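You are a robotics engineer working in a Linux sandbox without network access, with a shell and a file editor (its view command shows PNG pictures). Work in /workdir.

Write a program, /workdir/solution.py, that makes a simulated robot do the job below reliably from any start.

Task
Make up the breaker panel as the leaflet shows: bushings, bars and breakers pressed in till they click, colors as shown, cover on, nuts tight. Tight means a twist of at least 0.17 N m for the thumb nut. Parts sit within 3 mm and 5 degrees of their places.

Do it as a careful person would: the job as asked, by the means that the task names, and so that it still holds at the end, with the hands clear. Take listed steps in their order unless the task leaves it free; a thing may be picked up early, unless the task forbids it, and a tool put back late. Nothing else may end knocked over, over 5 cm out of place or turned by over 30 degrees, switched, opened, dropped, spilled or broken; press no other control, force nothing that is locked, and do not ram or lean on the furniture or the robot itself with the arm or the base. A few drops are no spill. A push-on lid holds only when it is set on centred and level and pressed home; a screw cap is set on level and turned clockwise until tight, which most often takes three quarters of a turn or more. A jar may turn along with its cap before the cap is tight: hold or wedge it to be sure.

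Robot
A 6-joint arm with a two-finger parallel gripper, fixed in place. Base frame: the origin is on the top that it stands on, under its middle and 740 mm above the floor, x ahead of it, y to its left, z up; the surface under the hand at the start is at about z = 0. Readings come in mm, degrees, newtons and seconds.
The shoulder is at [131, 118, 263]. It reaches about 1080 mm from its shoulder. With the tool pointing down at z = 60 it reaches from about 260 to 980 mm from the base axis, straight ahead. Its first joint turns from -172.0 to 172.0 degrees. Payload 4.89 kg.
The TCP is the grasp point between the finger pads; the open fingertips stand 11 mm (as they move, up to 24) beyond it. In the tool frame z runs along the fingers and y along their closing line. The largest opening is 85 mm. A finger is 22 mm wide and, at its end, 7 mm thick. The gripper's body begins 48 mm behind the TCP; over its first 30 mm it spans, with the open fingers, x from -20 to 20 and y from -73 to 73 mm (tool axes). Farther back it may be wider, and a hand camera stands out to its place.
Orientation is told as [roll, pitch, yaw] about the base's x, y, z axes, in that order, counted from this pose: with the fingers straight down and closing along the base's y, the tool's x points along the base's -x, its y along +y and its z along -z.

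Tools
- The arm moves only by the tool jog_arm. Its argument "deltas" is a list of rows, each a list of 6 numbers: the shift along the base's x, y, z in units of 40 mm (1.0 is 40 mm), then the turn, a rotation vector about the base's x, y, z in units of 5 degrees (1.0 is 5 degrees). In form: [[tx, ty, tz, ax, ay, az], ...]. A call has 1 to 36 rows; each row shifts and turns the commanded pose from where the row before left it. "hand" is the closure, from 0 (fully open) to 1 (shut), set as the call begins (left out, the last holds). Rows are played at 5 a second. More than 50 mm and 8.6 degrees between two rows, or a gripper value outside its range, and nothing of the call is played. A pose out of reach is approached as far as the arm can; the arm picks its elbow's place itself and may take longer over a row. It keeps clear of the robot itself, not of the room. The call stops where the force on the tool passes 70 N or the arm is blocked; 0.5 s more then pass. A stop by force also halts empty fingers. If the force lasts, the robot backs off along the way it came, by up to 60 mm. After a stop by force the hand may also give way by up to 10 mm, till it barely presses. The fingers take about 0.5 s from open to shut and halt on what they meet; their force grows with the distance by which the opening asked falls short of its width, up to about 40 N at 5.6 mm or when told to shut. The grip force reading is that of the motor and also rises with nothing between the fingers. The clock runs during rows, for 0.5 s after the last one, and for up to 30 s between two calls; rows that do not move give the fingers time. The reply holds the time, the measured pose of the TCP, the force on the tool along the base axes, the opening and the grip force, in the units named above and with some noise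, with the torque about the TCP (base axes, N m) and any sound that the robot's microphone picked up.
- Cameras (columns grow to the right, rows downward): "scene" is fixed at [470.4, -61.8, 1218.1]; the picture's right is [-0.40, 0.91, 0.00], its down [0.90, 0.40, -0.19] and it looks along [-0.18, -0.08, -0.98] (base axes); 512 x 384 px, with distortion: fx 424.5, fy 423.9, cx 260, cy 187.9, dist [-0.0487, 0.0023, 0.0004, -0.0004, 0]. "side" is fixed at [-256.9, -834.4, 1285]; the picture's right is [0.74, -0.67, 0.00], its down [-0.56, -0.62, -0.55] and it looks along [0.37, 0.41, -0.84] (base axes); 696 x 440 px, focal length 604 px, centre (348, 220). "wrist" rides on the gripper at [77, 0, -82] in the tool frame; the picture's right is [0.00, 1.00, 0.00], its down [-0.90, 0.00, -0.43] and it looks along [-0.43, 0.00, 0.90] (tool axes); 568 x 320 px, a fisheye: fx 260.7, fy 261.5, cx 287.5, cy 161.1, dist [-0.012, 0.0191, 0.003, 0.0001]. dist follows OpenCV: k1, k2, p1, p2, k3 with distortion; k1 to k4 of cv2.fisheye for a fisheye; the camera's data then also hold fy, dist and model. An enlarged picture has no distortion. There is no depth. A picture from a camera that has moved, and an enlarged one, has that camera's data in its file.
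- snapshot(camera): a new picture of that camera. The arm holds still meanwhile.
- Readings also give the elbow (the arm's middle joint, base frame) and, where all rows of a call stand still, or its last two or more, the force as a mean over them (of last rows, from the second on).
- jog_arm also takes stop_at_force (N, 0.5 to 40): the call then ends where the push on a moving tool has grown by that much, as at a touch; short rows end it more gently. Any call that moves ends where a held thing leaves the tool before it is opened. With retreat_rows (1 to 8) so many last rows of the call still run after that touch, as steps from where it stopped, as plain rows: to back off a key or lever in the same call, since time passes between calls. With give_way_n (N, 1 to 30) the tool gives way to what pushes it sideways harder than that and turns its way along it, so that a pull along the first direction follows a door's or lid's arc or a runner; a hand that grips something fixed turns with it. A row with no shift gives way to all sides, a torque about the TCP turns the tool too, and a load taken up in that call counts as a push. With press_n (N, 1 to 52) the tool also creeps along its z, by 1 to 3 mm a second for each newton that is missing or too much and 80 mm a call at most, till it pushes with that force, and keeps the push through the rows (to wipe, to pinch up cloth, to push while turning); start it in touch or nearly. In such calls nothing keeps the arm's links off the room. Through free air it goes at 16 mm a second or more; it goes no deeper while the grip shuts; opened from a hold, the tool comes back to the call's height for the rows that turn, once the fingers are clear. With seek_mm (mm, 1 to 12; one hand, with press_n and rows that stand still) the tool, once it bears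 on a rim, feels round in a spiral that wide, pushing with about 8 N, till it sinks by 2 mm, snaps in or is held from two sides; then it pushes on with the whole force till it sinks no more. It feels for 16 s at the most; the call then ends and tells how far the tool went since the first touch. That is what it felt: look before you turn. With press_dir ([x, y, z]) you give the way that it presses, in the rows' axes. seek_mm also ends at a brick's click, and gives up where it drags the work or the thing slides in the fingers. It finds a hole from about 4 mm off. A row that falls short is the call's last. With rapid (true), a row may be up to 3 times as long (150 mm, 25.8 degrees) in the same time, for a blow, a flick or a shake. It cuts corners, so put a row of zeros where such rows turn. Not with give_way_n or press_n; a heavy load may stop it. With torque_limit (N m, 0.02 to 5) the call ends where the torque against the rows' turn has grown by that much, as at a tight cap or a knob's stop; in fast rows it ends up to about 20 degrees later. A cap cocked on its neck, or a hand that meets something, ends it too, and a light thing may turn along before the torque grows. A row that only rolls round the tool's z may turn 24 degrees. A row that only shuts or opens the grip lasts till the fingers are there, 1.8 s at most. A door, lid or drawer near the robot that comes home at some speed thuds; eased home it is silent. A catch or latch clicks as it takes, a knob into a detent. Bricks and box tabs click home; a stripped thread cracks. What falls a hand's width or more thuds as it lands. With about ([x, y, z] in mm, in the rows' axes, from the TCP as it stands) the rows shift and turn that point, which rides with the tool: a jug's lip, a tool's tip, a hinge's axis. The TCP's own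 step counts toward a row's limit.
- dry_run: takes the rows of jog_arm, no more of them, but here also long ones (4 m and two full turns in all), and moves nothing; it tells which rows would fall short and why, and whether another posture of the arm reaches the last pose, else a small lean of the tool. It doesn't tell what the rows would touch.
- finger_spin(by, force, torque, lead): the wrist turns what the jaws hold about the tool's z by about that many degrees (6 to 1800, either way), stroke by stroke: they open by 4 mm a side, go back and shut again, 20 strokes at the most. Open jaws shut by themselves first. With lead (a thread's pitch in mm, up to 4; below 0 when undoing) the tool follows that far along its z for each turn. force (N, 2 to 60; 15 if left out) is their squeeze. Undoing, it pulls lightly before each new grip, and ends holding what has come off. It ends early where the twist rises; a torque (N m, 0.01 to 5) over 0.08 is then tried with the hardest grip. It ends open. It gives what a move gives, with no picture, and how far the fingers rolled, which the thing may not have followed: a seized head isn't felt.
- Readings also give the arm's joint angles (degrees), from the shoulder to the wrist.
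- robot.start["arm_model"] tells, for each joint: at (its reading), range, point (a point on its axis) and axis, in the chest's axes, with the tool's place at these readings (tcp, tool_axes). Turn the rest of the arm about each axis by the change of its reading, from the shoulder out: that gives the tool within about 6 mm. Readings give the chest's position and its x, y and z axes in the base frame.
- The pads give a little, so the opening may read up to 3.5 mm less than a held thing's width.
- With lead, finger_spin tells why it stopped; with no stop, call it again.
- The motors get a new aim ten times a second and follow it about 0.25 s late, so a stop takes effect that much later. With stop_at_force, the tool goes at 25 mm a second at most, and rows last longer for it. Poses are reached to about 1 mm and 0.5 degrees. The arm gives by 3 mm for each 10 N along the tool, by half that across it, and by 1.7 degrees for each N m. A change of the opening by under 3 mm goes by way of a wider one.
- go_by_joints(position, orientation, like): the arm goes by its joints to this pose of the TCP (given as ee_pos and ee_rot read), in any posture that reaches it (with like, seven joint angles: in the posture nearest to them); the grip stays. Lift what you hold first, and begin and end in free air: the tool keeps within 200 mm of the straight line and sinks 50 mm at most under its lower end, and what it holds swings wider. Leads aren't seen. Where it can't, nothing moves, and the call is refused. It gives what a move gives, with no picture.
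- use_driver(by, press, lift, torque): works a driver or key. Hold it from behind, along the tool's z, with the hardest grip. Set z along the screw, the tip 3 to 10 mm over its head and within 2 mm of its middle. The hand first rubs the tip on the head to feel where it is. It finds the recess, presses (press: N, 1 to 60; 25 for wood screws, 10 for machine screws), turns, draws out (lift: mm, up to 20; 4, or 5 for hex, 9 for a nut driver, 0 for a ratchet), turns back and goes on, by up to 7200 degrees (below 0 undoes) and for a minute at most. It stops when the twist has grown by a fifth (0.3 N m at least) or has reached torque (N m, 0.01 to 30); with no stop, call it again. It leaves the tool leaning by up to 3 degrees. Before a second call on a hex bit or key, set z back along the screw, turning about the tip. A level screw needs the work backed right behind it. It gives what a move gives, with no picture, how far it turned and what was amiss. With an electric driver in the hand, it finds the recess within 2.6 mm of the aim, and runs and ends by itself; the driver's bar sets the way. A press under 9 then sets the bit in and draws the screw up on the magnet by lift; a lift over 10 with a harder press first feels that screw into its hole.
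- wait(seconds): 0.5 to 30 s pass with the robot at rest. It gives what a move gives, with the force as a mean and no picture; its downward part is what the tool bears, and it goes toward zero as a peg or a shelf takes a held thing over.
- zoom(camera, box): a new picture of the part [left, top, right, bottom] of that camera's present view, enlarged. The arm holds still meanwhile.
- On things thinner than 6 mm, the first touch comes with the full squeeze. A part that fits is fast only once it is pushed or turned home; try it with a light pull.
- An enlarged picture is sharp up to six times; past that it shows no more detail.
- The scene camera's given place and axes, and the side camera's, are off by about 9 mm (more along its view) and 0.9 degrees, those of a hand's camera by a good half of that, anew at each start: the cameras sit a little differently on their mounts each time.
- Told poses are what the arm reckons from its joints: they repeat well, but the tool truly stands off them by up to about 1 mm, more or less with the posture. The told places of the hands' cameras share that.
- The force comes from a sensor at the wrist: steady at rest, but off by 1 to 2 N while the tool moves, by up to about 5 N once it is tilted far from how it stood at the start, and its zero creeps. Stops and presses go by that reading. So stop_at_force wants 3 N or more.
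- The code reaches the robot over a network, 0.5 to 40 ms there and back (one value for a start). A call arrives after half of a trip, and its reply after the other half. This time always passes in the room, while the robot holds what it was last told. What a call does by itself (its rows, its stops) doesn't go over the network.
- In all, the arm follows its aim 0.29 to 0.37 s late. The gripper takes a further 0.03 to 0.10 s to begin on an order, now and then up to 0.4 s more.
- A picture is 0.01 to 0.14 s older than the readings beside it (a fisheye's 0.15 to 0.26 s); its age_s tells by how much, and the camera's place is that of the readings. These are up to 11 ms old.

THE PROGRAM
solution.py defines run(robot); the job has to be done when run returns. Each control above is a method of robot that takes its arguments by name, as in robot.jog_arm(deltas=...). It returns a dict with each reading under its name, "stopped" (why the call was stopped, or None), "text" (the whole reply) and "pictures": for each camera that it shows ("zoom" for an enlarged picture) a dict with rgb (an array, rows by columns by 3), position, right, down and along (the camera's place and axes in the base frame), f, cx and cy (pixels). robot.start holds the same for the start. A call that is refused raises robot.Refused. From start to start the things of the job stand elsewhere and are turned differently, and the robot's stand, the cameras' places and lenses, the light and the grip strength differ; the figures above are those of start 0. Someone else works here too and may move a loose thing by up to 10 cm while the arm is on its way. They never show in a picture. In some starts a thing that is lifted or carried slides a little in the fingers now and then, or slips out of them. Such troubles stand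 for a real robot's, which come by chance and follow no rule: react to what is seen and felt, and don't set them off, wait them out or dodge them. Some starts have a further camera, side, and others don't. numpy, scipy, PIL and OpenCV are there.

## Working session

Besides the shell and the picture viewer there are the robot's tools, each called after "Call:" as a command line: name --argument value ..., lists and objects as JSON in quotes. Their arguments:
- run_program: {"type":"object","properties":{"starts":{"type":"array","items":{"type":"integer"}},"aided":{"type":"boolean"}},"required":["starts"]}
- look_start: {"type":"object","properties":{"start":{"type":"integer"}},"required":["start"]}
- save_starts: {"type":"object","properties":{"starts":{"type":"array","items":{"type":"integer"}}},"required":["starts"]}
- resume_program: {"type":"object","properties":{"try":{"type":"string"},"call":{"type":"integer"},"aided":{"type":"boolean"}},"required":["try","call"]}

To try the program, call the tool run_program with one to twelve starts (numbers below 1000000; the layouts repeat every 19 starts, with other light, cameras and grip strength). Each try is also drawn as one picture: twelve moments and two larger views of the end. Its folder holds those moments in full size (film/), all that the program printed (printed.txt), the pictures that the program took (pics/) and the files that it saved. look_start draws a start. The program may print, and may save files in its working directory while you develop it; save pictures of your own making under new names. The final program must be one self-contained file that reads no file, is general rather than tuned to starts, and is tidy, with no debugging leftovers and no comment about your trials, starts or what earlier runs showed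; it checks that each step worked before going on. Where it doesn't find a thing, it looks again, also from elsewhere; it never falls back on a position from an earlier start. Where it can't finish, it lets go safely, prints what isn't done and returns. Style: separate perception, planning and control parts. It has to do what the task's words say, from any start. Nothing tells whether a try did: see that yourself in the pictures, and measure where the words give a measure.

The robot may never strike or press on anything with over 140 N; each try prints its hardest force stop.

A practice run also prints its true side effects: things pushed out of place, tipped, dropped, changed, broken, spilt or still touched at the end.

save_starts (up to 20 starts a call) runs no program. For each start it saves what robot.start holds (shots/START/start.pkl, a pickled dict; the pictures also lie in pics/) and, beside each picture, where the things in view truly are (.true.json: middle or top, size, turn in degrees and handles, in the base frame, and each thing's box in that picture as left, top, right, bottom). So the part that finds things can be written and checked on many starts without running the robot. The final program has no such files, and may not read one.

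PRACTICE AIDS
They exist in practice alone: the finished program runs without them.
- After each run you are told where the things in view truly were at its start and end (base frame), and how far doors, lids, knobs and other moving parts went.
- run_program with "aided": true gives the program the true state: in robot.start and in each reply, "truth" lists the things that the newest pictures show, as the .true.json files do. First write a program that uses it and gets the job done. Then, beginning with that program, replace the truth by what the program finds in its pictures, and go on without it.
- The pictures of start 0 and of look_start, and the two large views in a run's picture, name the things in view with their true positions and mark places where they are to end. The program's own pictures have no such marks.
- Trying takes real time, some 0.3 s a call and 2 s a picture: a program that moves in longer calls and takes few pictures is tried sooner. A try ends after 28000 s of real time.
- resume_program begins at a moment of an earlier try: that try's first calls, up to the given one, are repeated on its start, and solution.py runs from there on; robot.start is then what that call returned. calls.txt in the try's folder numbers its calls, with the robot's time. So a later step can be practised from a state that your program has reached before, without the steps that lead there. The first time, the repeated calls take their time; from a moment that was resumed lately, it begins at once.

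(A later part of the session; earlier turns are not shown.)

Call:
run_program --starts '[39,40,41,42,43,44,45,46,47,48,49,50]'

```text
start 39: the program ran to its end; ended at 1433 s after 747 calls; force stops 0; side effects: none; picture: runs/030_start39/film.png
truly, at the start (base frame, mm): panel cover middle [271.0, 233.0, 12.0], turned -88.0 degrees; feeder bushing middle [512.0, 204.0, 11.0], turned -120.0 degrees; cable bushing middle [434.0, 271.0, 11.0], turned -110.0 degrees; cable bushing middle [477.0, 147.0, 11.0], turned -90.0 degrees; cable bushing middle [554.0, 51.0, 11.0], turned -54.0 degrees; cable bushing middle [325.0, 29.0, 11.0], turned -68.0 degrees; neutral bar middle [123.0, -360.0, 11.0], turned -94.0 degrees; ground bar middle [179.0, -611.0, 11.0], turned -82.0 degrees; main breaker middle [384.0, -418.0, 37.0], turned -90.0 degrees; red breaker middle [425.0, -659.0, 37.0], turned -68.0 degrees; yellow breaker middle [285.0, -413.0, 37.0], turned -88.0 degrees; blue breaker middle [278.0, -640.0, 37.0], turned -107.0 degrees; white breaker middle [299.0, -535.0, 37.0], turned -96.0 degrees; yellow breaker middle [285.0, -587.0, 37.0], turned -90.0 degrees; green breaker middle [262.0, -473.0, 37.0], turned -89.0 degrees; blue breaker middle [506.0, -481.0, 37.0], turned -97.0 degrees
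truly, at the end (base frame, mm): panel cover middle [271.0, 233.0, 12.0], turned -88.0 degrees; feeder bushing middle [512.0, 204.0, 11.0], turned -120.0 degrees; cable bushing middle [434.0, 271.0, 11.0], turned -110.0 degrees; cable bushing middle [477.0, 147.0, 11.0], turned -90.0 degrees; cable bushing middle [554.0, 51.0, 11.0], turned -54.0 degrees; cable bushing middle [325.0, 29.0, 11.0], turned -68.0 degrees; neutral bar middle [210.0, -190.0, 32.0], turned -90.0 degrees; ground bar middle [179.0, -611.0, 11.0], turned -82.0 degrees; main breaker middle [384.0, -418.0, 37.0], turned -90.0 degrees; red breaker middle [425.0, -659.0, 37.0], turned -68.0 degrees; yellow breaker middle [285.0, -413.0, 37.0], turned -88.0 degrees; blue breaker middle [278.0, -640.0, 37.0], turned -107.0 degrees; white breaker middle [299.0, -535.0, 37.0], turned -96.0 degrees; yellow breaker middle [285.0, -587.0, 37.0], turned -90.0 degrees; green breaker middle [262.0, -473.0, 37.0], turned -89.0 degrees; blue breaker middle [506.0, -481.0, 37.0], turned -97.0 degrees
neutral bar in its seat: (dropped)
neutral bar in its seat: the arm can't get down there
neutral bar in its seat: the neutral bar can't be got hold of
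neutral bar in its seat: the neutral bar can't be got hold of
neutral bar in its seat: the neutral bar can't be got hold of
neutral bar in its seat: the neutral bar can't be got hold of
stopped: DEV TIME LIMIT
Not done: neutral bar in its seat; ground bar in its seat; main breaker in slot 1; red breaker in slot 3; yellow breaker in slot 5; blue breaker in sl

start 40: the program ran to its end; ended at 233 s after 131 calls; force stops 0; side effects: none; picture: runs/030_start40/film.png
truly, at the start (base frame, mm): panel cover middle [271.0, 182.0, 12.0], turned -90.0 degrees; feeder bushing middle [514.0, 252.0, 11.0], turned -107.0 degrees; cable bushing middle [430.0, 271.0, 11.0], turned -73.0 degrees; cable bushing middle [490.0, 181.0, 11.0], turned -100.0 degrees; cable bushing middle [505.0, -31.0, 11.0], turned -104.0 degrees; cable bushing middle [461.0, 64.0, 11.0], turned -75.0 degrees; neutral bar middle [121.0, -357.0, 11.0], turned -91.0 degrees; ground bar middle [185.0, -627.0, 11.0], turned -95.0 degrees; main breaker middle [382.0, -443.0, 37.0], turned -93.0 degrees; red breaker middle [467.0, -631.0, 37.0], turned -119.0 degrees; yellow breaker middle [287.0, -402.0, 37.0], turned -87.0 degrees; blue breaker middle [304.0, -651.0, 37.0], turned -80.0 degrees; white breaker middle [295.0, -523.0, 37.0], turned -91.0 degrees; yellow breaker middle [278.0, -584.0, 37.0], turned -91.0 degrees; green breaker middle [282.0, -472.0, 37.0], turned -92.0 degrees; blue breaker middle [423.0, -510.0, 37.0], turned -81.0 degrees
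truly, at the end (base frame, mm): panel cover middle [271.0, 182.0, 12.0], turned -90.0 degrees; feeder bushing middle [514.0, 252.0, 11.0], turned -107.0 degrees; cable bushing middle [430.0, 271.0, 11.0], turned -73.0 degrees; cable bushing middle [490.0, 181.0, 11.0], turned -100.0 degrees; cable bushing middle [505.0, -31.0, 11.0], turned -104.0 degrees; cable bushing middle [461.0, 64.0, 11.0], turned -75.0 degrees; neutral bar middle [220.0, -119.0, 38.0], turned -94.0 degrees; ground bar middle [185.0, -627.0, 11.0], turned -95.0 degrees; main breaker middle [382.0, -443.0, 37.0], turned -93.0 degrees; red breaker middle [467.0, -631.0, 37.0], turned -119.0 degrees; yellow breaker middle [287.0, -402.0, 37.0], turned -87.0 degrees; blue breaker middle [304.0, -651.0, 37.0], turned -80.0 degrees; white breaker middle [295.0, -523.0, 37.0], turned -91.0 degrees; yellow breaker middle [278.0, -584.0, 37.0], turned -91.0 degrees; green breaker middle [282.0, -472.0, 37.0], turned -92.0 degrees; blue breaker middle [423.0, -510.0, 37.0], turned -81.0 degrees
neutral bar in its seat: (dropped)
neutral bar in its seat: no clear way for the arm
searching: no station to look from
searching: no station to look from
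searching: no station to look from
searching: no station to look from
searching: no station to look from
searching: no station to look from
searching: no station to look from
stopped: the neutral bar can't be found
Not done: neutral bar in its seat; ground bar in its seat; main breaker in slot 1; red breaker in slot 3; yellow breaker in slot 5; blue breaker in sl

start 41: the program ran to its end; ended at 305 s after 175 calls; force stops 0; side effects: none; picture: runs/030_start41/film.png
truly, at the start (base frame, mm): panel cover middle [269.0, 210.0, 12.0], turned -89.0 degrees; feeder bushing middle [516.0, 145.0, 11.0], turned -58.0 degrees; cable bushing middle [516.0, 234.0, 11.0], turned -113.0 degrees; cable bushing middle [521.0, 86.0, 11.0], turned -79.0 degrees; cable bushing middle [459.0, 137.0, 11.0], turned -82.0 degrees; cable bushing middle [440.0, 9.0, 11.0], turned -55.0 degrees; neutral bar middle [151.0, -409.0, 11.0], turned -65.0 degrees; ground bar middle [159.0, -566.0, 11.0], turned -51.0 degrees; main breaker middle [392.0, -430.0, 37.0], turned -91.0 degrees; red breaker middle [461.0, -634.0, 37.0], turned -79.0 degrees; yellow breaker middle [277.0, -425.0, 37.0], turned -90.0 degrees; blue breaker middle [296.0, -657.0, 37.0], turned -102.0 degrees; white breaker middle [275.0, -525.0, 37.0], turned -106.0 degrees; yellow breaker middle [294.0, -577.0, 37.0], turned -93.0 degrees; green breaker middle [285.0, -474.0, 37.0], turned -90.0 degrees; blue breaker middle [379.0, -500.0, 37.0], turned -88.0 degrees
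truly, at the end (base frame, mm): panel cover middle [269.0, 210.0, 12.0], turned -89.0 degrees; feeder bushing middle [516.0, 145.0, 11.0], turned -58.0 degrees; cable bushing middle [516.0, 234.0, 11.0], turned -113.0 degrees; cable bushing middle [521.0, 86.0, 11.0], turned -79.0 degrees; cable bushing middle [459.0, 137.0, 11.0], turned -82.0 degrees; cable bushing middle [440.0, 9.0, 11.0], turned -55.0 degrees; neutral bar middle [206.0, -138.0, 36.0], turned -90.0 degrees; ground bar middle [159.0, -566.0, 11.0], turned -51.0 degrees; main breaker middle [392.0, -430.0, 37.0], turned -91.0 degrees; red breaker middle [461.0, -634.0, 37.0], turned -79.0 degrees; yellow breaker middle [277.0, -425.0, 37.0], turned -90.0 degrees; blue breaker middle [296.0, -657.0, 37.0], turned -102.0 degrees; white breaker middle [275.0, -525.0, 37.0], turned -106.0 degrees; yellow breaker middle [294.0, -577.0, 37.0], turned -93.0 degrees; green breaker middle [285.0, -474.0, 37.0], turned -90.0 degrees; blue breaker middle [379.0, -500.0, 37.0], turned -88.0 degrees
neutral bar in its seat: (dropped)
neutral bar in its seat: no clear way for the arm
searching: no station to look from
searching: no station to look from
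searching: no station to look from
searching: no station to look from
searching: no station to look from
searching: no station to look from
searching: no station to look from
stopped: the neutral bar can't be found
Not done: neutral bar in its seat; ground bar in its seat; main breaker in slot 1; red breaker in slot 3; yellow breaker in slot 5; blue breaker in sl

start 42: the program ran to its end; ended at 1537 s after 732 calls; force stops 0; side effects: none; picture: runs/030_start42/film.png
truly, at the start (base frame, mm): panel cover middle [277.0, 227.0, 12.0], turned -86.0 degrees; feeder bushing middle [501.0, 291.0, 11.0], turned -52.0 degrees; cable bushing middle [511.0, 193.0, 11.0], turned -102.0 degrees; cable bushing middle [433.0, 174.0, 11.0], turned -102.0 degrees; cable bushing middle [448.0, 105.0, 11.0], turned -65.0 degrees; cable bushing middle [425.0, 18.0, 11.0], turned -123.0 degrees; neutral bar middle [67.0, -376.0, 11.0], turned -94.0 degrees; ground bar middle [147.0, -548.0, 11.0], turned -61.0 degrees; main breaker middle [383.0, -415.0, 37.0], turned -91.0 degrees; red breaker middle [474.0, -652.0, 37.0], turned -119.0 degrees; yellow breaker middle [269.0, -425.0, 37.0], turned -91.0 degrees; blue breaker middle [338.0, -685.0, 37.0], turned -117.0 degrees; white breaker middle [304.0, -532.0, 37.0], turned -89.0 degrees; yellow breaker middle [300.0, -599.0, 37.0], turned -114.0 degrees; green breaker middle [269.0, -487.0, 37.0], turned -95.0 degrees; blue breaker middle [509.0, -419.0, 37.0], turned -94.0 degrees
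truly, at the end (base frame, mm): panel cover middle [277.0, 227.0, 12.0], turned -86.0 degrees; feeder bushing middle [501.0, 291.0, 11.0], turned -52.0 degrees; cable bushing middle [511.0, 193.0, 11.0], turned -102.0 degrees; cable bushing middle [433.0, 174.0, 11.0], turned -102.0 degrees; cable bushing middle [448.0, 105.0, 11.0], turned -65.0 degrees; cable bushing middle [425.0, 18.0, 11.0], turned -123.0 degrees; neutral bar middle [101.0, -401.0, 55.0], turned -144.0 degrees; ground bar middle [163.0, -540.0, 11.0], turned -58.0 degrees; main breaker middle [383.0, -415.0, 37.0], turned -91.0 degrees; red breaker middle [474.0, -652.0, 37.0], turned -119.0 degrees; yellow breaker middle [269.0, -425.0, 37.0], turned -91.0 degrees; blue breaker middle [338.0, -685.0, 37.0], turned -117.0 degrees; white breaker middle [304.0, -532.0, 37.0], turned -89.0 degrees; yellow breaker middle [300.0, -599.0, 37.0], turned -114.0 degrees; green breaker middle [269.0, -487.0, 37.0], turned -95.0 degrees; blue breaker middle [509.0, -419.0, 37.0], turned -94.0 degrees
neutral bar in its seat: (dropped)
neutral bar in its seat: the fingers missed the ground bar
neutral bar in its seat: the fingers missed the ground bar
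stopped: DEV TIME LIMIT
Not done: neutral bar in its seat; ground bar in its seat; main breaker in slot 1; red breaker in slot 3; yellow breaker in slot 5; blue breaker in sl

start 43: the program ran to its end; ended at 1478 s after 804 calls; force stops 0; side effects: none; picture: runs/030_start43/film.png
truly, at the start (base frame, mm): panel cover middle [288.0, 198.0, 12.0], turned -85.0 degrees; feeder bushing middle [500.0, 277.0, 11.0], turned -118.0 degrees; cable bushing middle [497.0, 122.0, 11.0], turned -69.0 degrees; cable bushing middle [455.0, 193.0, 11.0], turned -88.0 degrees; cable bushing middle [571.0, 65.0, 11.0], turned -69.0 degrees; cable bushing middle [456.0, 42.0, 11.0], turned -57.0 degrees; neutral bar middle [105.0, -398.0, 11.0], turned -64.0 degrees; ground bar middle [179.0, -568.0, 11.0], turned -121.0 degrees; main breaker middle [383.0, -438.0, 37.0], turned -95.0 degrees; red breaker middle [509.0, -537.0, 37.0], turned -65.0 degrees; yellow breaker middle [284.0, -415.0, 37.0], turned -70.0 degrees; blue breaker middle [342.0, -684.0, 37.0], turned -66.0 degrees; white breaker middle [297.0, -518.0, 37.0], turned -90.0 degrees; yellow breaker middle [288.0, -595.0, 37.0], turned -85.0 degrees; green breaker middle [285.0, -474.0, 37.0], turned -90.0 degrees; blue breaker middle [406.0, -508.0, 37.0], turned -93.0 degrees
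truly, at the end (base frame, mm): panel cover middle [288.0, 198.0, 12.0], turned -85.0 degrees; feeder bushing middle [500.0, 277.0, 11.0], turned -118.0 degrees; cable bushing middle [497.0, 122.0, 11.0], turned -69.0 degrees; cable bushing middle [455.0, 193.0, 11.0], turned -88.0 degrees; cable bushing middle [571.0, 65.0, 11.0], turned -69.0 degrees; cable bushing middle [456.0, 42.0, 11.0], turned -57.0 degrees; neutral bar middle [13.0, -319.0, 8.0], turned -89.0 degrees; ground bar middle [179.0, -568.0, 11.0], turned -121.0 degrees; main breaker middle [383.0, -438.0, 37.0], turned -95.0 degrees; red breaker middle [509.0, -537.0, 37.0], turned -65.0 degrees; yellow breaker middle [284.0, -415.0, 37.0], turned -70.0 degrees; blue breaker middle [342.0, -684.0, 37.0], turned -66.0 degrees; white breaker middle [297.0, -518.0, 37.0], turned -90.0 degrees; yellow breaker middle [288.0, -595.0, 37.0], turned -85.0 degrees; green breaker middle [285.0, -474.0, 37.0], turned -90.0 degrees; blue breaker middle [406.0, -508.0, 37.0], turned -93.0 degrees
neutral bar in its seat: (dropped)
neutral bar in its seat: the fingers missed the neutral bar
neutral bar in its seat: the fingers missed the neutral bar
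neutral bar in its seat: the neutral bar can't be got hold of
neutral bar in its seat: the neutral bar can't be got hold of
stopped: DEV TIME LIMIT
Not done: neutral bar in its seat; ground bar in its seat; main breaker in slot 1; red breaker in slot 3; yellow breaker in slot 5; blue breaker in sl

start 44: the program ran to its end; ended at 1144 s after 584 calls; force stops 0; side effects: none; picture: runs/030_start44/film.png
truly, at the start (base frame, mm): panel cover middle [276.0, 226.0, 12.0], turned -96.0 degrees; feeder bushing middle [536.0, 239.0, 11.0], turned -126.0 degrees; cable bushing middle [439.0, 258.0, 11.0], turned -100.0 degrees; cable bushing middle [501.0, 88.0, 11.0], turned -109.0 degrees; cable bushing middle [508.0, 33.0, 11.0], turned -85.0 degrees; cable bushing middle [445.0, 32.0, 11.0], turned -97.0 degrees; neutral bar middle [110.0, -387.0, 11.0], turned -104.0 degrees; ground bar middle [123.0, -555.0, 11.0], turned -126.0 degrees; main breaker middle [426.0, -405.0, 37.0], turned -82.0 degrees; red breaker middle [463.0, -649.0, 37.0], turned -114.0 degrees; yellow breaker middle [292.0, -427.0, 37.0], turned -96.0 degrees; blue breaker middle [312.0, -667.0, 37.0], turned -108.0 degrees; white breaker middle [296.0, -537.0, 37.0], turned -86.0 degrees; yellow breaker middle [284.0, -593.0, 37.0], turned -110.0 degrees; green breaker middle [269.0, -476.0, 37.0], turned -87.0 degrees; blue breaker middle [420.0, -473.0, 37.0], turned -101.0 degrees
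truly, at the end (base frame, mm): panel cover middle [276.0, 226.0, 12.0], turned -96.0 degrees; feeder bushing middle [536.0, 239.0, 11.0], turned -126.0 degrees; cable bushing middle [439.0, 258.0, 11.0], turned -100.0 degrees; cable bushing middle [501.0, 88.0, 11.0], turned -109.0 degrees; cable bushing middle [508.0, 33.0, 11.0], turned -85.0 degrees; cable bushing middle [445.0, 32.0, 11.0], turned -97.0 degrees; neutral bar middle [225.0, -118.0, 32.0], turned 90.0 degrees; ground bar middle [225.0, -262.0, 32.0], turned -90.0 degrees; main breaker middle [426.0, -405.0, 37.0], turned -82.0 degrees; red breaker middle [463.0, -649.0, 37.0], turned -114.0 degrees; yellow breaker middle [292.0, -427.0, 37.0], turned -96.0 degrees; blue breaker middle [312.0, -667.0, 37.0], turned -108.0 degrees; white breaker middle [296.0, -537.0, 37.0], turned -86.0 degrees; yellow breaker middle [284.0, -593.0, 37.0], turned -110.0 degrees; green breaker middle [269.0, -476.0, 37.0], turned -87.0 degrees; blue breaker middle [420.0, -473.0, 37.0], turned -101.0 degrees
neutral bar in its seat: (dropped)
neutral bar in its seat: the arm can't get down there
neutral bar in its seat: the neutral bar slipped out of the fingers
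The panel is made up.

start 45: the program ran to its end; ended at 1516 s after 700 calls; force stops 0; side effects: none; picture: runs/030_start45/film.png
truly, at the start (base frame, mm): panel cover middle [289.0, 208.0, 12.0], turned -93.0 degrees; feeder bushing middle [499.0, 255.0, 11.0], turned -101.0 degrees; cable bushing middle [439.0, 225.0, 11.0], turned -116.0 degrees; cable bushing middle [497.0, 86.0, 11.0], turned -74.0 degrees; cable bushing middle [468.0, 137.0, 11.0], turned -79.0 degrees; cable bushing middle [441.0, 71.0, 11.0], turned -113.0 degrees; neutral bar middle [117.0, -351.0, 11.0], turned -58.0 degrees; ground bar middle [106.0, -592.0, 11.0], turned -78.0 degrees; main breaker middle [412.0, -433.0, 37.0], turned -70.0 degrees; red breaker middle [387.0, -660.0, 37.0], turned -95.0 degrees; yellow breaker middle [269.0, -412.0, 37.0], turned -104.0 degrees; blue breaker middle [262.0, -664.0, 37.0], turned -91.0 degrees; white breaker middle [269.0, -536.0, 37.0], turned -90.0 degrees; yellow breaker middle [294.0, -595.0, 37.0], turned -99.0 degrees; green breaker middle [303.0, -475.0, 37.0], turned -75.0 degrees; blue breaker middle [411.0, -508.0, 37.0], turned -89.0 degrees
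truly, at the end (base frame, mm): panel cover middle [289.0, 208.0, 12.0], turned -93.0 degrees; feeder bushing middle [499.0, 255.0, 11.0], turned -101.0 degrees; cable bushing middle [439.0, 225.0, 11.0], turned -116.0 degrees; cable bushing middle [497.0, 86.0, 11.0], turned -74.0 degrees; cable bushing middle [468.0, 137.0, 11.0], turned -79.0 degrees; cable bushing middle [441.0, 71.0, 11.0], turned -113.0 degrees; neutral bar middle [225.0, -118.0, 32.0], turned -90.0 degrees; ground bar middle [206.0, -277.0, 36.0], turned -90.0 degrees; main breaker middle [412.0, -433.0, 37.0], turned -70.0 degrees; red breaker middle [387.0, -660.0, 37.0], turned -95.0 degrees; yellow breaker middle [269.0, -412.0, 37.0], turned -104.0 degrees; blue breaker middle [262.0, -664.0, 37.0], turned -91.0 degrees; white breaker middle [269.0, -536.0, 37.0], turned -90.0 degrees; yellow breaker middle [294.0, -595.0, 37.0], turned -99.0 degrees; green breaker middle [303.0, -475.0, 37.0], turned -75.0 degrees; blue breaker middle [411.0, -508.0, 37.0], turned -89.0 degrees
neutral bar in its seat: the fingers missed the neutral bar
neutral bar in its seat: (dropped)
ground bar in its seat: (dropped)
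ground bar in its seat: the ground bar can't be got hold of
ground bar in its seat: the ground bar can't be got hold of
ground bar in its seat: the ground bar can't be got hold of
ground bar in its seat: the ground bar can't be got hold of
ground bar in its seat: the ground bar can't be got hold of
ground bar in its seat: the ground bar can't be got hold of
stopped: DEV TIME LIMIT
Not done: ground bar in its seat; main breaker in slot 1; red breaker in slot 3; yellow breaker in slot 5; blue breaker in slot 6; white breaker in sl

start 46: the program ran to its end; ended at 875 s after 461 calls; force stops 0; side effects: none; picture: runs/030_start46/film.png
truly, at the start (base frame, mm): panel cover middle [251.0, 229.0, 12.0], turned -82.0 degrees; feeder bushing middle [471.0, 320.0, 11.0], turned -70.0 degrees; cable bushing middle [493.0, 165.0, 11.0], turned -105.0 degrees; cable bushing middle [413.0, 222.0, 11.0], turned -81.0 degrees; cable bushing middle [428.0, 129.0, 11.0], turned -80.0 degrees; cable bushing middle [440.0, 10.0, 11.0], turned -62.0 degrees; neutral bar middle [120.0, -426.0, 11.0], turned -77.0 degrees; ground bar middle [200.0, -586.0, 11.0], turned -92.0 degrees; main breaker middle [452.0, -419.0, 37.0], turned -67.0 degrees; red breaker middle [435.0, -644.0, 37.0], turned -84.0 degrees; yellow breaker middle [308.0, -404.0, 37.0], turned -91.0 degrees; blue breaker middle [262.0, -683.0, 37.0], turned -100.0 degrees; white breaker middle [301.0, -541.0, 37.0], turned -99.0 degrees; yellow breaker middle [313.0, -607.0, 37.0], turned -96.0 degrees; green breaker middle [292.0, -477.0, 37.0], turned -83.0 degrees; blue breaker middle [417.0, -499.0, 37.0], turned -82.0 degrees
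truly, at the end (base frame, mm): panel cover middle [251.0, 229.0, 12.0], turned -82.0 degrees; feeder bushing middle [471.0, 320.0, 11.0], turned -70.0 degrees; cable bushing middle [493.0, 165.0, 11.0], turned -105.0 degrees; cable bushing middle [413.0, 222.0, 11.0], turned -81.0 degrees; cable bushing middle [428.0, 129.0, 11.0], turned -80.0 degrees; cable bushing middle [440.0, 10.0, 11.0], turned -62.0 degrees; neutral bar middle [225.0, -118.0, 32.0], turned 90.0 degrees; ground bar middle [225.0, -262.0, 32.0], turned 90.0 degrees; main breaker middle [452.0, -419.0, 37.0], turned -67.0 degrees; red breaker middle [435.0, -644.0, 37.0], turned -84.0 degrees; yellow breaker middle [308.0, -404.0, 37.0], turned -91.0 degrees; blue breaker middle [262.0, -683.0, 37.0], turned -100.0 degrees; white breaker middle [301.0, -541.0, 37.0], turned -99.0 degrees; yellow breaker middle [313.0, -607.0, 37.0], turned -96.0 degrees; green breaker middle [292.0, -477.0, 37.0], turned -83.0 degrees; blue breaker middle [417.0, -499.0, 37.0], turned -82.0 degrees
neutral bar in its seat: (dropped)
ground bar in its seat: (dropped)
ground bar in its seat: the ground bar slipped out of the fingers
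The panel is made up.

start 47: the program ran to its end; ended at 558 s after 340 calls; force stops 0; side effects: none; picture: runs/030_start47/film.png
truly, at the start (base frame, mm): panel cover middle [264.0, 215.0, 12.0], turned -93.0 degrees; feeder bushing middle [532.0, 228.0, 11.0], turned -57.0 degrees; cable bushing middle [532.0, 161.0, 11.0], turned -91.0 degrees; cable bushing middle [582.0, 50.0, 11.0], turned -62.0 degrees; cable bushing middle [427.0, 123.0, 11.0], turned -78.0 degrees; cable bushing middle [477.0, 43.0, 11.0], turned -100.0 degrees; neutral bar middle [93.0, -378.0, 11.0], turned -97.0 degrees; ground bar middle [106.0, -520.0, 11.0], turned -101.0 degrees; main breaker middle [395.0, -443.0, 37.0], turned -92.0 degrees; red breaker middle [484.0, -644.0, 37.0], turned -86.0 degrees; yellow breaker middle [292.0, -426.0, 37.0], turned -85.0 degrees; blue breaker middle [361.0, -677.0, 37.0], turned -116.0 degrees; white breaker middle [275.0, -540.0, 37.0], turned -87.0 degrees; yellow breaker middle [262.0, -622.0, 37.0], turned -66.0 degrees; green breaker middle [264.0, -480.0, 37.0], turned -93.0 degrees; blue breaker middle [494.0, -496.0, 37.0], turned -72.0 degrees
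truly, at the end (base frame, mm): panel cover middle [264.0, 215.0, 12.0], turned -93.0 degrees; feeder bushing middle [532.0, 228.0, 11.0], turned -57.0 degrees; cable bushing middle [532.0, 161.0, 11.0], turned -91.0 degrees; cable bushing middle [582.0, 50.0, 11.0], turned -62.0 degrees; cable bushing middle [427.0, 123.0, 11.0], turned -78.0 degrees; cable bushing middle [477.0, 43.0, 11.0], turned -100.0 degrees; neutral bar middle [225.0, -118.0, 32.0], turned 90.0 degrees; ground bar middle [225.0, -262.0, 32.0], turned -90.0 degrees; main breaker middle [395.0, -443.0, 37.0], turned -92.0 degrees; red breaker middle [484.0, -644.0, 37.0], turned -86.0 degrees; yellow breaker middle [292.0, -426.0, 37.0], turned -85.0 degrees; blue breaker middle [361.0, -677.0, 37.0], turned -116.0 degrees; white breaker middle [275.0, -540.0, 37.0], turned -87.0 degrees; yellow breaker middle [262.0, -622.0, 37.0], turned -66.0 degrees; green breaker middle [264.0, -480.0, 37.0], turned -93.0 degrees; blue breaker middle [494.0, -496.0, 37.0], turned -72.0 degrees
neutral bar in its seat: no clear way for the arm
neutral bar in its seat: (dropped)
ground bar in its seat: (dropped)
The panel is made up.

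start 48: the program ran to its end; ended at 901 s after 502 calls; force stops 0; side effects: none; picture: runs/030_start48/film.png
truly, at the start (base frame, mm): panel cover middle [276.0, 202.0, 12.0], turned -94.0 degrees; feeder bushing middle [521.0, 271.0, 11.0], turned -88.0 degrees; cable bushing middle [568.0, 162.0, 11.0], turned -91.0 degrees; cable bushing middle [503.0, 108.0, 11.0], turned -97.0 degrees; cable bushing middle [435.0, 87.0, 11.0], turned -93.0 degrees; cable bushing middle [446.0, 0.0, 11.0], turned -65.0 degrees; neutral bar middle [128.0, -396.0, 11.0], turned -90.0 degrees; ground bar middle [100.0, -594.0, 11.0], turned -60.0 degrees; main breaker middle [417.0, -413.0, 37.0], turned -72.0 degrees; red breaker middle [524.0, -508.0, 37.0], turned -85.0 degrees; yellow breaker middle [301.0, -422.0, 37.0], turned -94.0 degrees; blue breaker middle [330.0, -671.0, 37.0], turned -115.0 degrees; white breaker middle [275.0, -522.0, 37.0], turned -96.0 degrees; yellow breaker middle [283.0, -605.0, 37.0], turned -106.0 degrees; green breaker middle [301.0, -469.0, 37.0], turned -87.0 degrees; blue breaker middle [412.0, -488.0, 37.0], turned -96.0 degrees
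truly, at the end (base frame, mm): panel cover middle [276.0, 202.0, 12.0], turned -94.0 degrees; feeder bushing middle [521.0, 271.0, 11.0], turned -88.0 degrees; cable bushing middle [568.0, 162.0, 11.0], turned -91.0 degrees; cable bushing middle [503.0, 108.0, 11.0], turned -97.0 degrees; cable bushing middle [435.0, 87.0, 11.0], turned -93.0 degrees; cable bushing middle [446.0, 0.0, 11.0], turned -65.0 degrees; neutral bar middle [225.0, -118.0, 32.0], turned 90.0 degrees; ground bar middle [225.0, -262.0, 32.0], turned 90.0 degrees; main breaker middle [417.0, -413.0, 37.0], turned -72.0 degrees; red breaker middle [524.0, -508.0, 37.0], turned -85.0 degrees; yellow breaker middle [301.0, -422.0, 37.0], turned -94.0 degrees; blue breaker middle [330.0, -671.0, 37.0], turned -115.0 degrees; white breaker middle [275.0, -522.0, 37.0], turned -96.0 degrees; yellow breaker middle [283.0, -605.0, 37.0], turned -106.0 degrees; green breaker middle [301.0, -469.0, 37.0], turned -87.0 degrees; blue breaker middle [412.0, -488.0, 37.0], turned -96.0 degrees
neutral bar in its seat: (dropped)
ground bar in its seat: (dropped)
The panel is made up.

start 49: the program ran to its end; ended at 1193 s after 602 calls; force stops 0; side effects: none; picture: runs/030_start49/film.png
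truly, at the start (base frame, mm): panel cover middle [248.0, 211.0, 12.0], turned -81.0 degrees; feeder bushing middle [531.0, 299.0, 11.0], turned -119.0 degrees; cable bushing middle [417.0, 238.0, 11.0], turned -78.0 degrees; cable bushing middle [436.0, 159.0, 11.0], turned -88.0 degrees; cable bushing middle [529.0, 36.0, 11.0], turned -61.0 degrees; cable bushing middle [465.0, 66.0, 11.0], turned -95.0 degrees; neutral bar middle [85.0, -411.0, 11.0], turned -95.0 degrees; ground bar middle [182.0, -491.0, 11.0], turned -125.0 degrees; main breaker middle [425.0, -429.0, 37.0], turned -97.0 degrees; red breaker middle [492.0, -647.0, 37.0], turned -78.0 degrees; yellow breaker middle [297.0, -418.0, 37.0], turned -88.0 degrees; blue breaker middle [337.0, -649.0, 37.0], turned -81.0 degrees; white breaker middle [303.0, -525.0, 37.0], turned -87.0 degrees; yellow breaker middle [270.0, -586.0, 37.0], turned -101.0 degrees; green breaker middle [287.0, -479.0, 37.0], turned -89.0 degrees; blue breaker middle [460.0, -503.0, 37.0], turned -94.0 degrees
truly, at the end (base frame, mm): panel cover middle [248.0, 211.0, 12.0], turned -81.0 degrees; feeder bushing middle [531.0, 299.0, 11.0], turned -119.0 degrees; cable bushing middle [417.0, 238.0, 11.0], turned -78.0 degrees; cable bushing middle [436.0, 159.0, 11.0], turned -88.0 degrees; cable bushing middle [529.0, 36.0, 11.0], turned -61.0 degrees; cable bushing middle [465.0, 66.0, 11.0], turned -95.0 degrees; neutral bar middle [225.0, -118.0, 32.0], turned 90.0 degrees; ground bar middle [225.0, -262.0, 32.0], turned -90.0 degrees; main breaker middle [425.0, -429.0, 37.0], turned -97.0 degrees; red breaker middle [492.0, -647.0, 37.0], turned -78.0 degrees; yellow breaker middle [297.0, -418.0, 37.0],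 turned -88.0 degrees; blue breaker middle [337.0, -649.0, 37.0], turned -81.0 degrees; white breaker middle [303.0, -525.0, 37.0], turned -87.0 degrees; yellow breaker middle [270.0, -586.0, 37.0], turned -101.0 degrees; green breaker middle [287.0, -479.0, 37.0], turned -89.0 degrees; blue breaker middle [460.0, -503.0, 37.0], turned -94.0 degrees
neutral bar in its seat: (dropped)
ground bar in its seat: (dropped)
The panel is made up.

start 50: the program ran to its end; ended at 1559 s after 712 calls; force stops 0; side effects: none; picture: runs/030_start50/film.png
truly, at the start (base frame, mm): panel cover middle [255.0, 195.0, 12.0], turned -90.0 degrees; feeder bushing middle [552.0, 171.0, 11.0], turned -96.0 degrees; cable bushing middle [444.0, 251.0, 11.0], turned -83.0 degrees; cable bushing middle [495.0, 67.0, 11.0], turned -97.0 degrees; cable bushing middle [556.0, 55.0, 11.0], turned -96.0 degrees; cable bushing middle [425.0, 70.0, 11.0], turned -72.0 degrees; neutral bar middle [154.0, -394.0, 11.0], turned -67.0 degrees; ground bar middle [159.0, -628.0, 11.0], turned -122.0 degrees; main breaker middle [415.0, -436.0, 37.0], turned -102.0 degrees; red breaker middle [415.0, -649.0, 37.0], turned -96.0 degrees; yellow breaker middle [272.0, -399.0, 37.0], turned -91.0 degrees; blue breaker middle [292.0, -644.0, 37.0], turned -87.0 degrees; white breaker middle [270.0, -538.0, 37.0], turned -87.0 degrees; yellow breaker middle [307.0, -596.0, 37.0], turned -88.0 degrees; green breaker middle [271.0, -478.0, 37.0], turned -68.0 degrees; blue breaker middle [384.0, -509.0, 37.0], turned -87.0 degrees
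truly, at the end (base frame, mm): panel cover middle [255.0, 195.0, 12.0], turned -90.0 degrees; feeder bushing middle [552.0, 171.0, 11.0], turned -96.0 degrees; cable bushing middle [444.0, 251.0, 11.0], turned -83.0 degrees; cable bushing middle [495.0, 67.0, 11.0], turned -97.0 degrees; cable bushing middle [556.0, 55.0, 11.0], turned -96.0 degrees; cable bushing middle [425.0, 70.0, 11.0], turned -72.0 degrees; neutral bar middle [239.0, -175.0, 32.0], turned -90.0 degrees; ground bar middle [159.0, -628.0, 11.0], turned -122.0 degrees; main breaker middle [415.0, -436.0, 37.0], turned -102.0 degrees; red breaker middle [415.0, -649.0, 37.0], turned -96.0 degrees; yellow breaker middle [272.0, -399.0, 37.0], turned -91.0 degrees; blue breaker middle [292.0, -644.0, 37.0], turned -87.0 degrees; white breaker middle [270.0, -538.0, 37.0], turned -87.0 degrees; yellow breaker middle [307.0, -596.0, 37.0], turned -88.0 degrees; green breaker middle [271.0, -478.0, 37.0], turned -68.0 degrees; blue breaker middle [384.0, -509.0, 37.0], turned -87.0 degrees
neutral bar in its seat: (dropped)
neutral bar in its seat: the neutral bar can't be got hold of
neutral bar in its seat: the neutral bar can't be got hold of
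neutral bar in its seat: the neutral bar can't be got hold of
stopped: DEV TIME LIMIT
Not done: neutral bar in its seat; ground bar in its seat; main breaker in slot 1; red breaker in slot 3; yellow breaker in slot 5; blue breaker in sl
```

```bash
cd /workdir && ls && cp -r src src_030 && wc -l src/* && ls runs | tail -15
```

```text
ba.py
ba2.py
build.py
cache
cal0.npy
cal0f.npy
collect.py
dev.py
ds.py
e1.py
e10.py
e11.py
e2.py
e3.py
e4.py
e5.py
e6.py
e7.py
e8.py
e9.py
ed.py
finemodel.py
harness.py
kin.py
lf.py
lg.py
lib0.py
meas.py
mech.py
mont.py
o.png
o_breaker.png
o_bushing.png
o_nut.png
off.py
pics
probe.py
pv.py
runs
shots
sm.py
solution.py
src
src_022
src_025
src_028
st.py
start0
t.py
t10.py
t11.py
t12.py
t13.py
t14.py
t15.py
t16.py
t17.py
t18.py
t19.py
t2.py
t20.py
t21.py
t22.py
t23.py
t24.py
t25.py
t26.py
t27.py
t3.py
t4.py
t5.py
t6.py
t7.py
t8.py
t9.py
v
   218 src/a_geometry.py
   286 src/b_models.py
   570 src/c_perception.py
   525 src/d_planning.py
   180 src/e_control.py
   603 src/f_job.py
  2382 total
029_start44
029_start46
029_start49
030_start39
030_start40
030_start41
030_start42
030_start43
030_start44
030_start45
030_start46
030_start47
030_start48
030_start49
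030_start50
```

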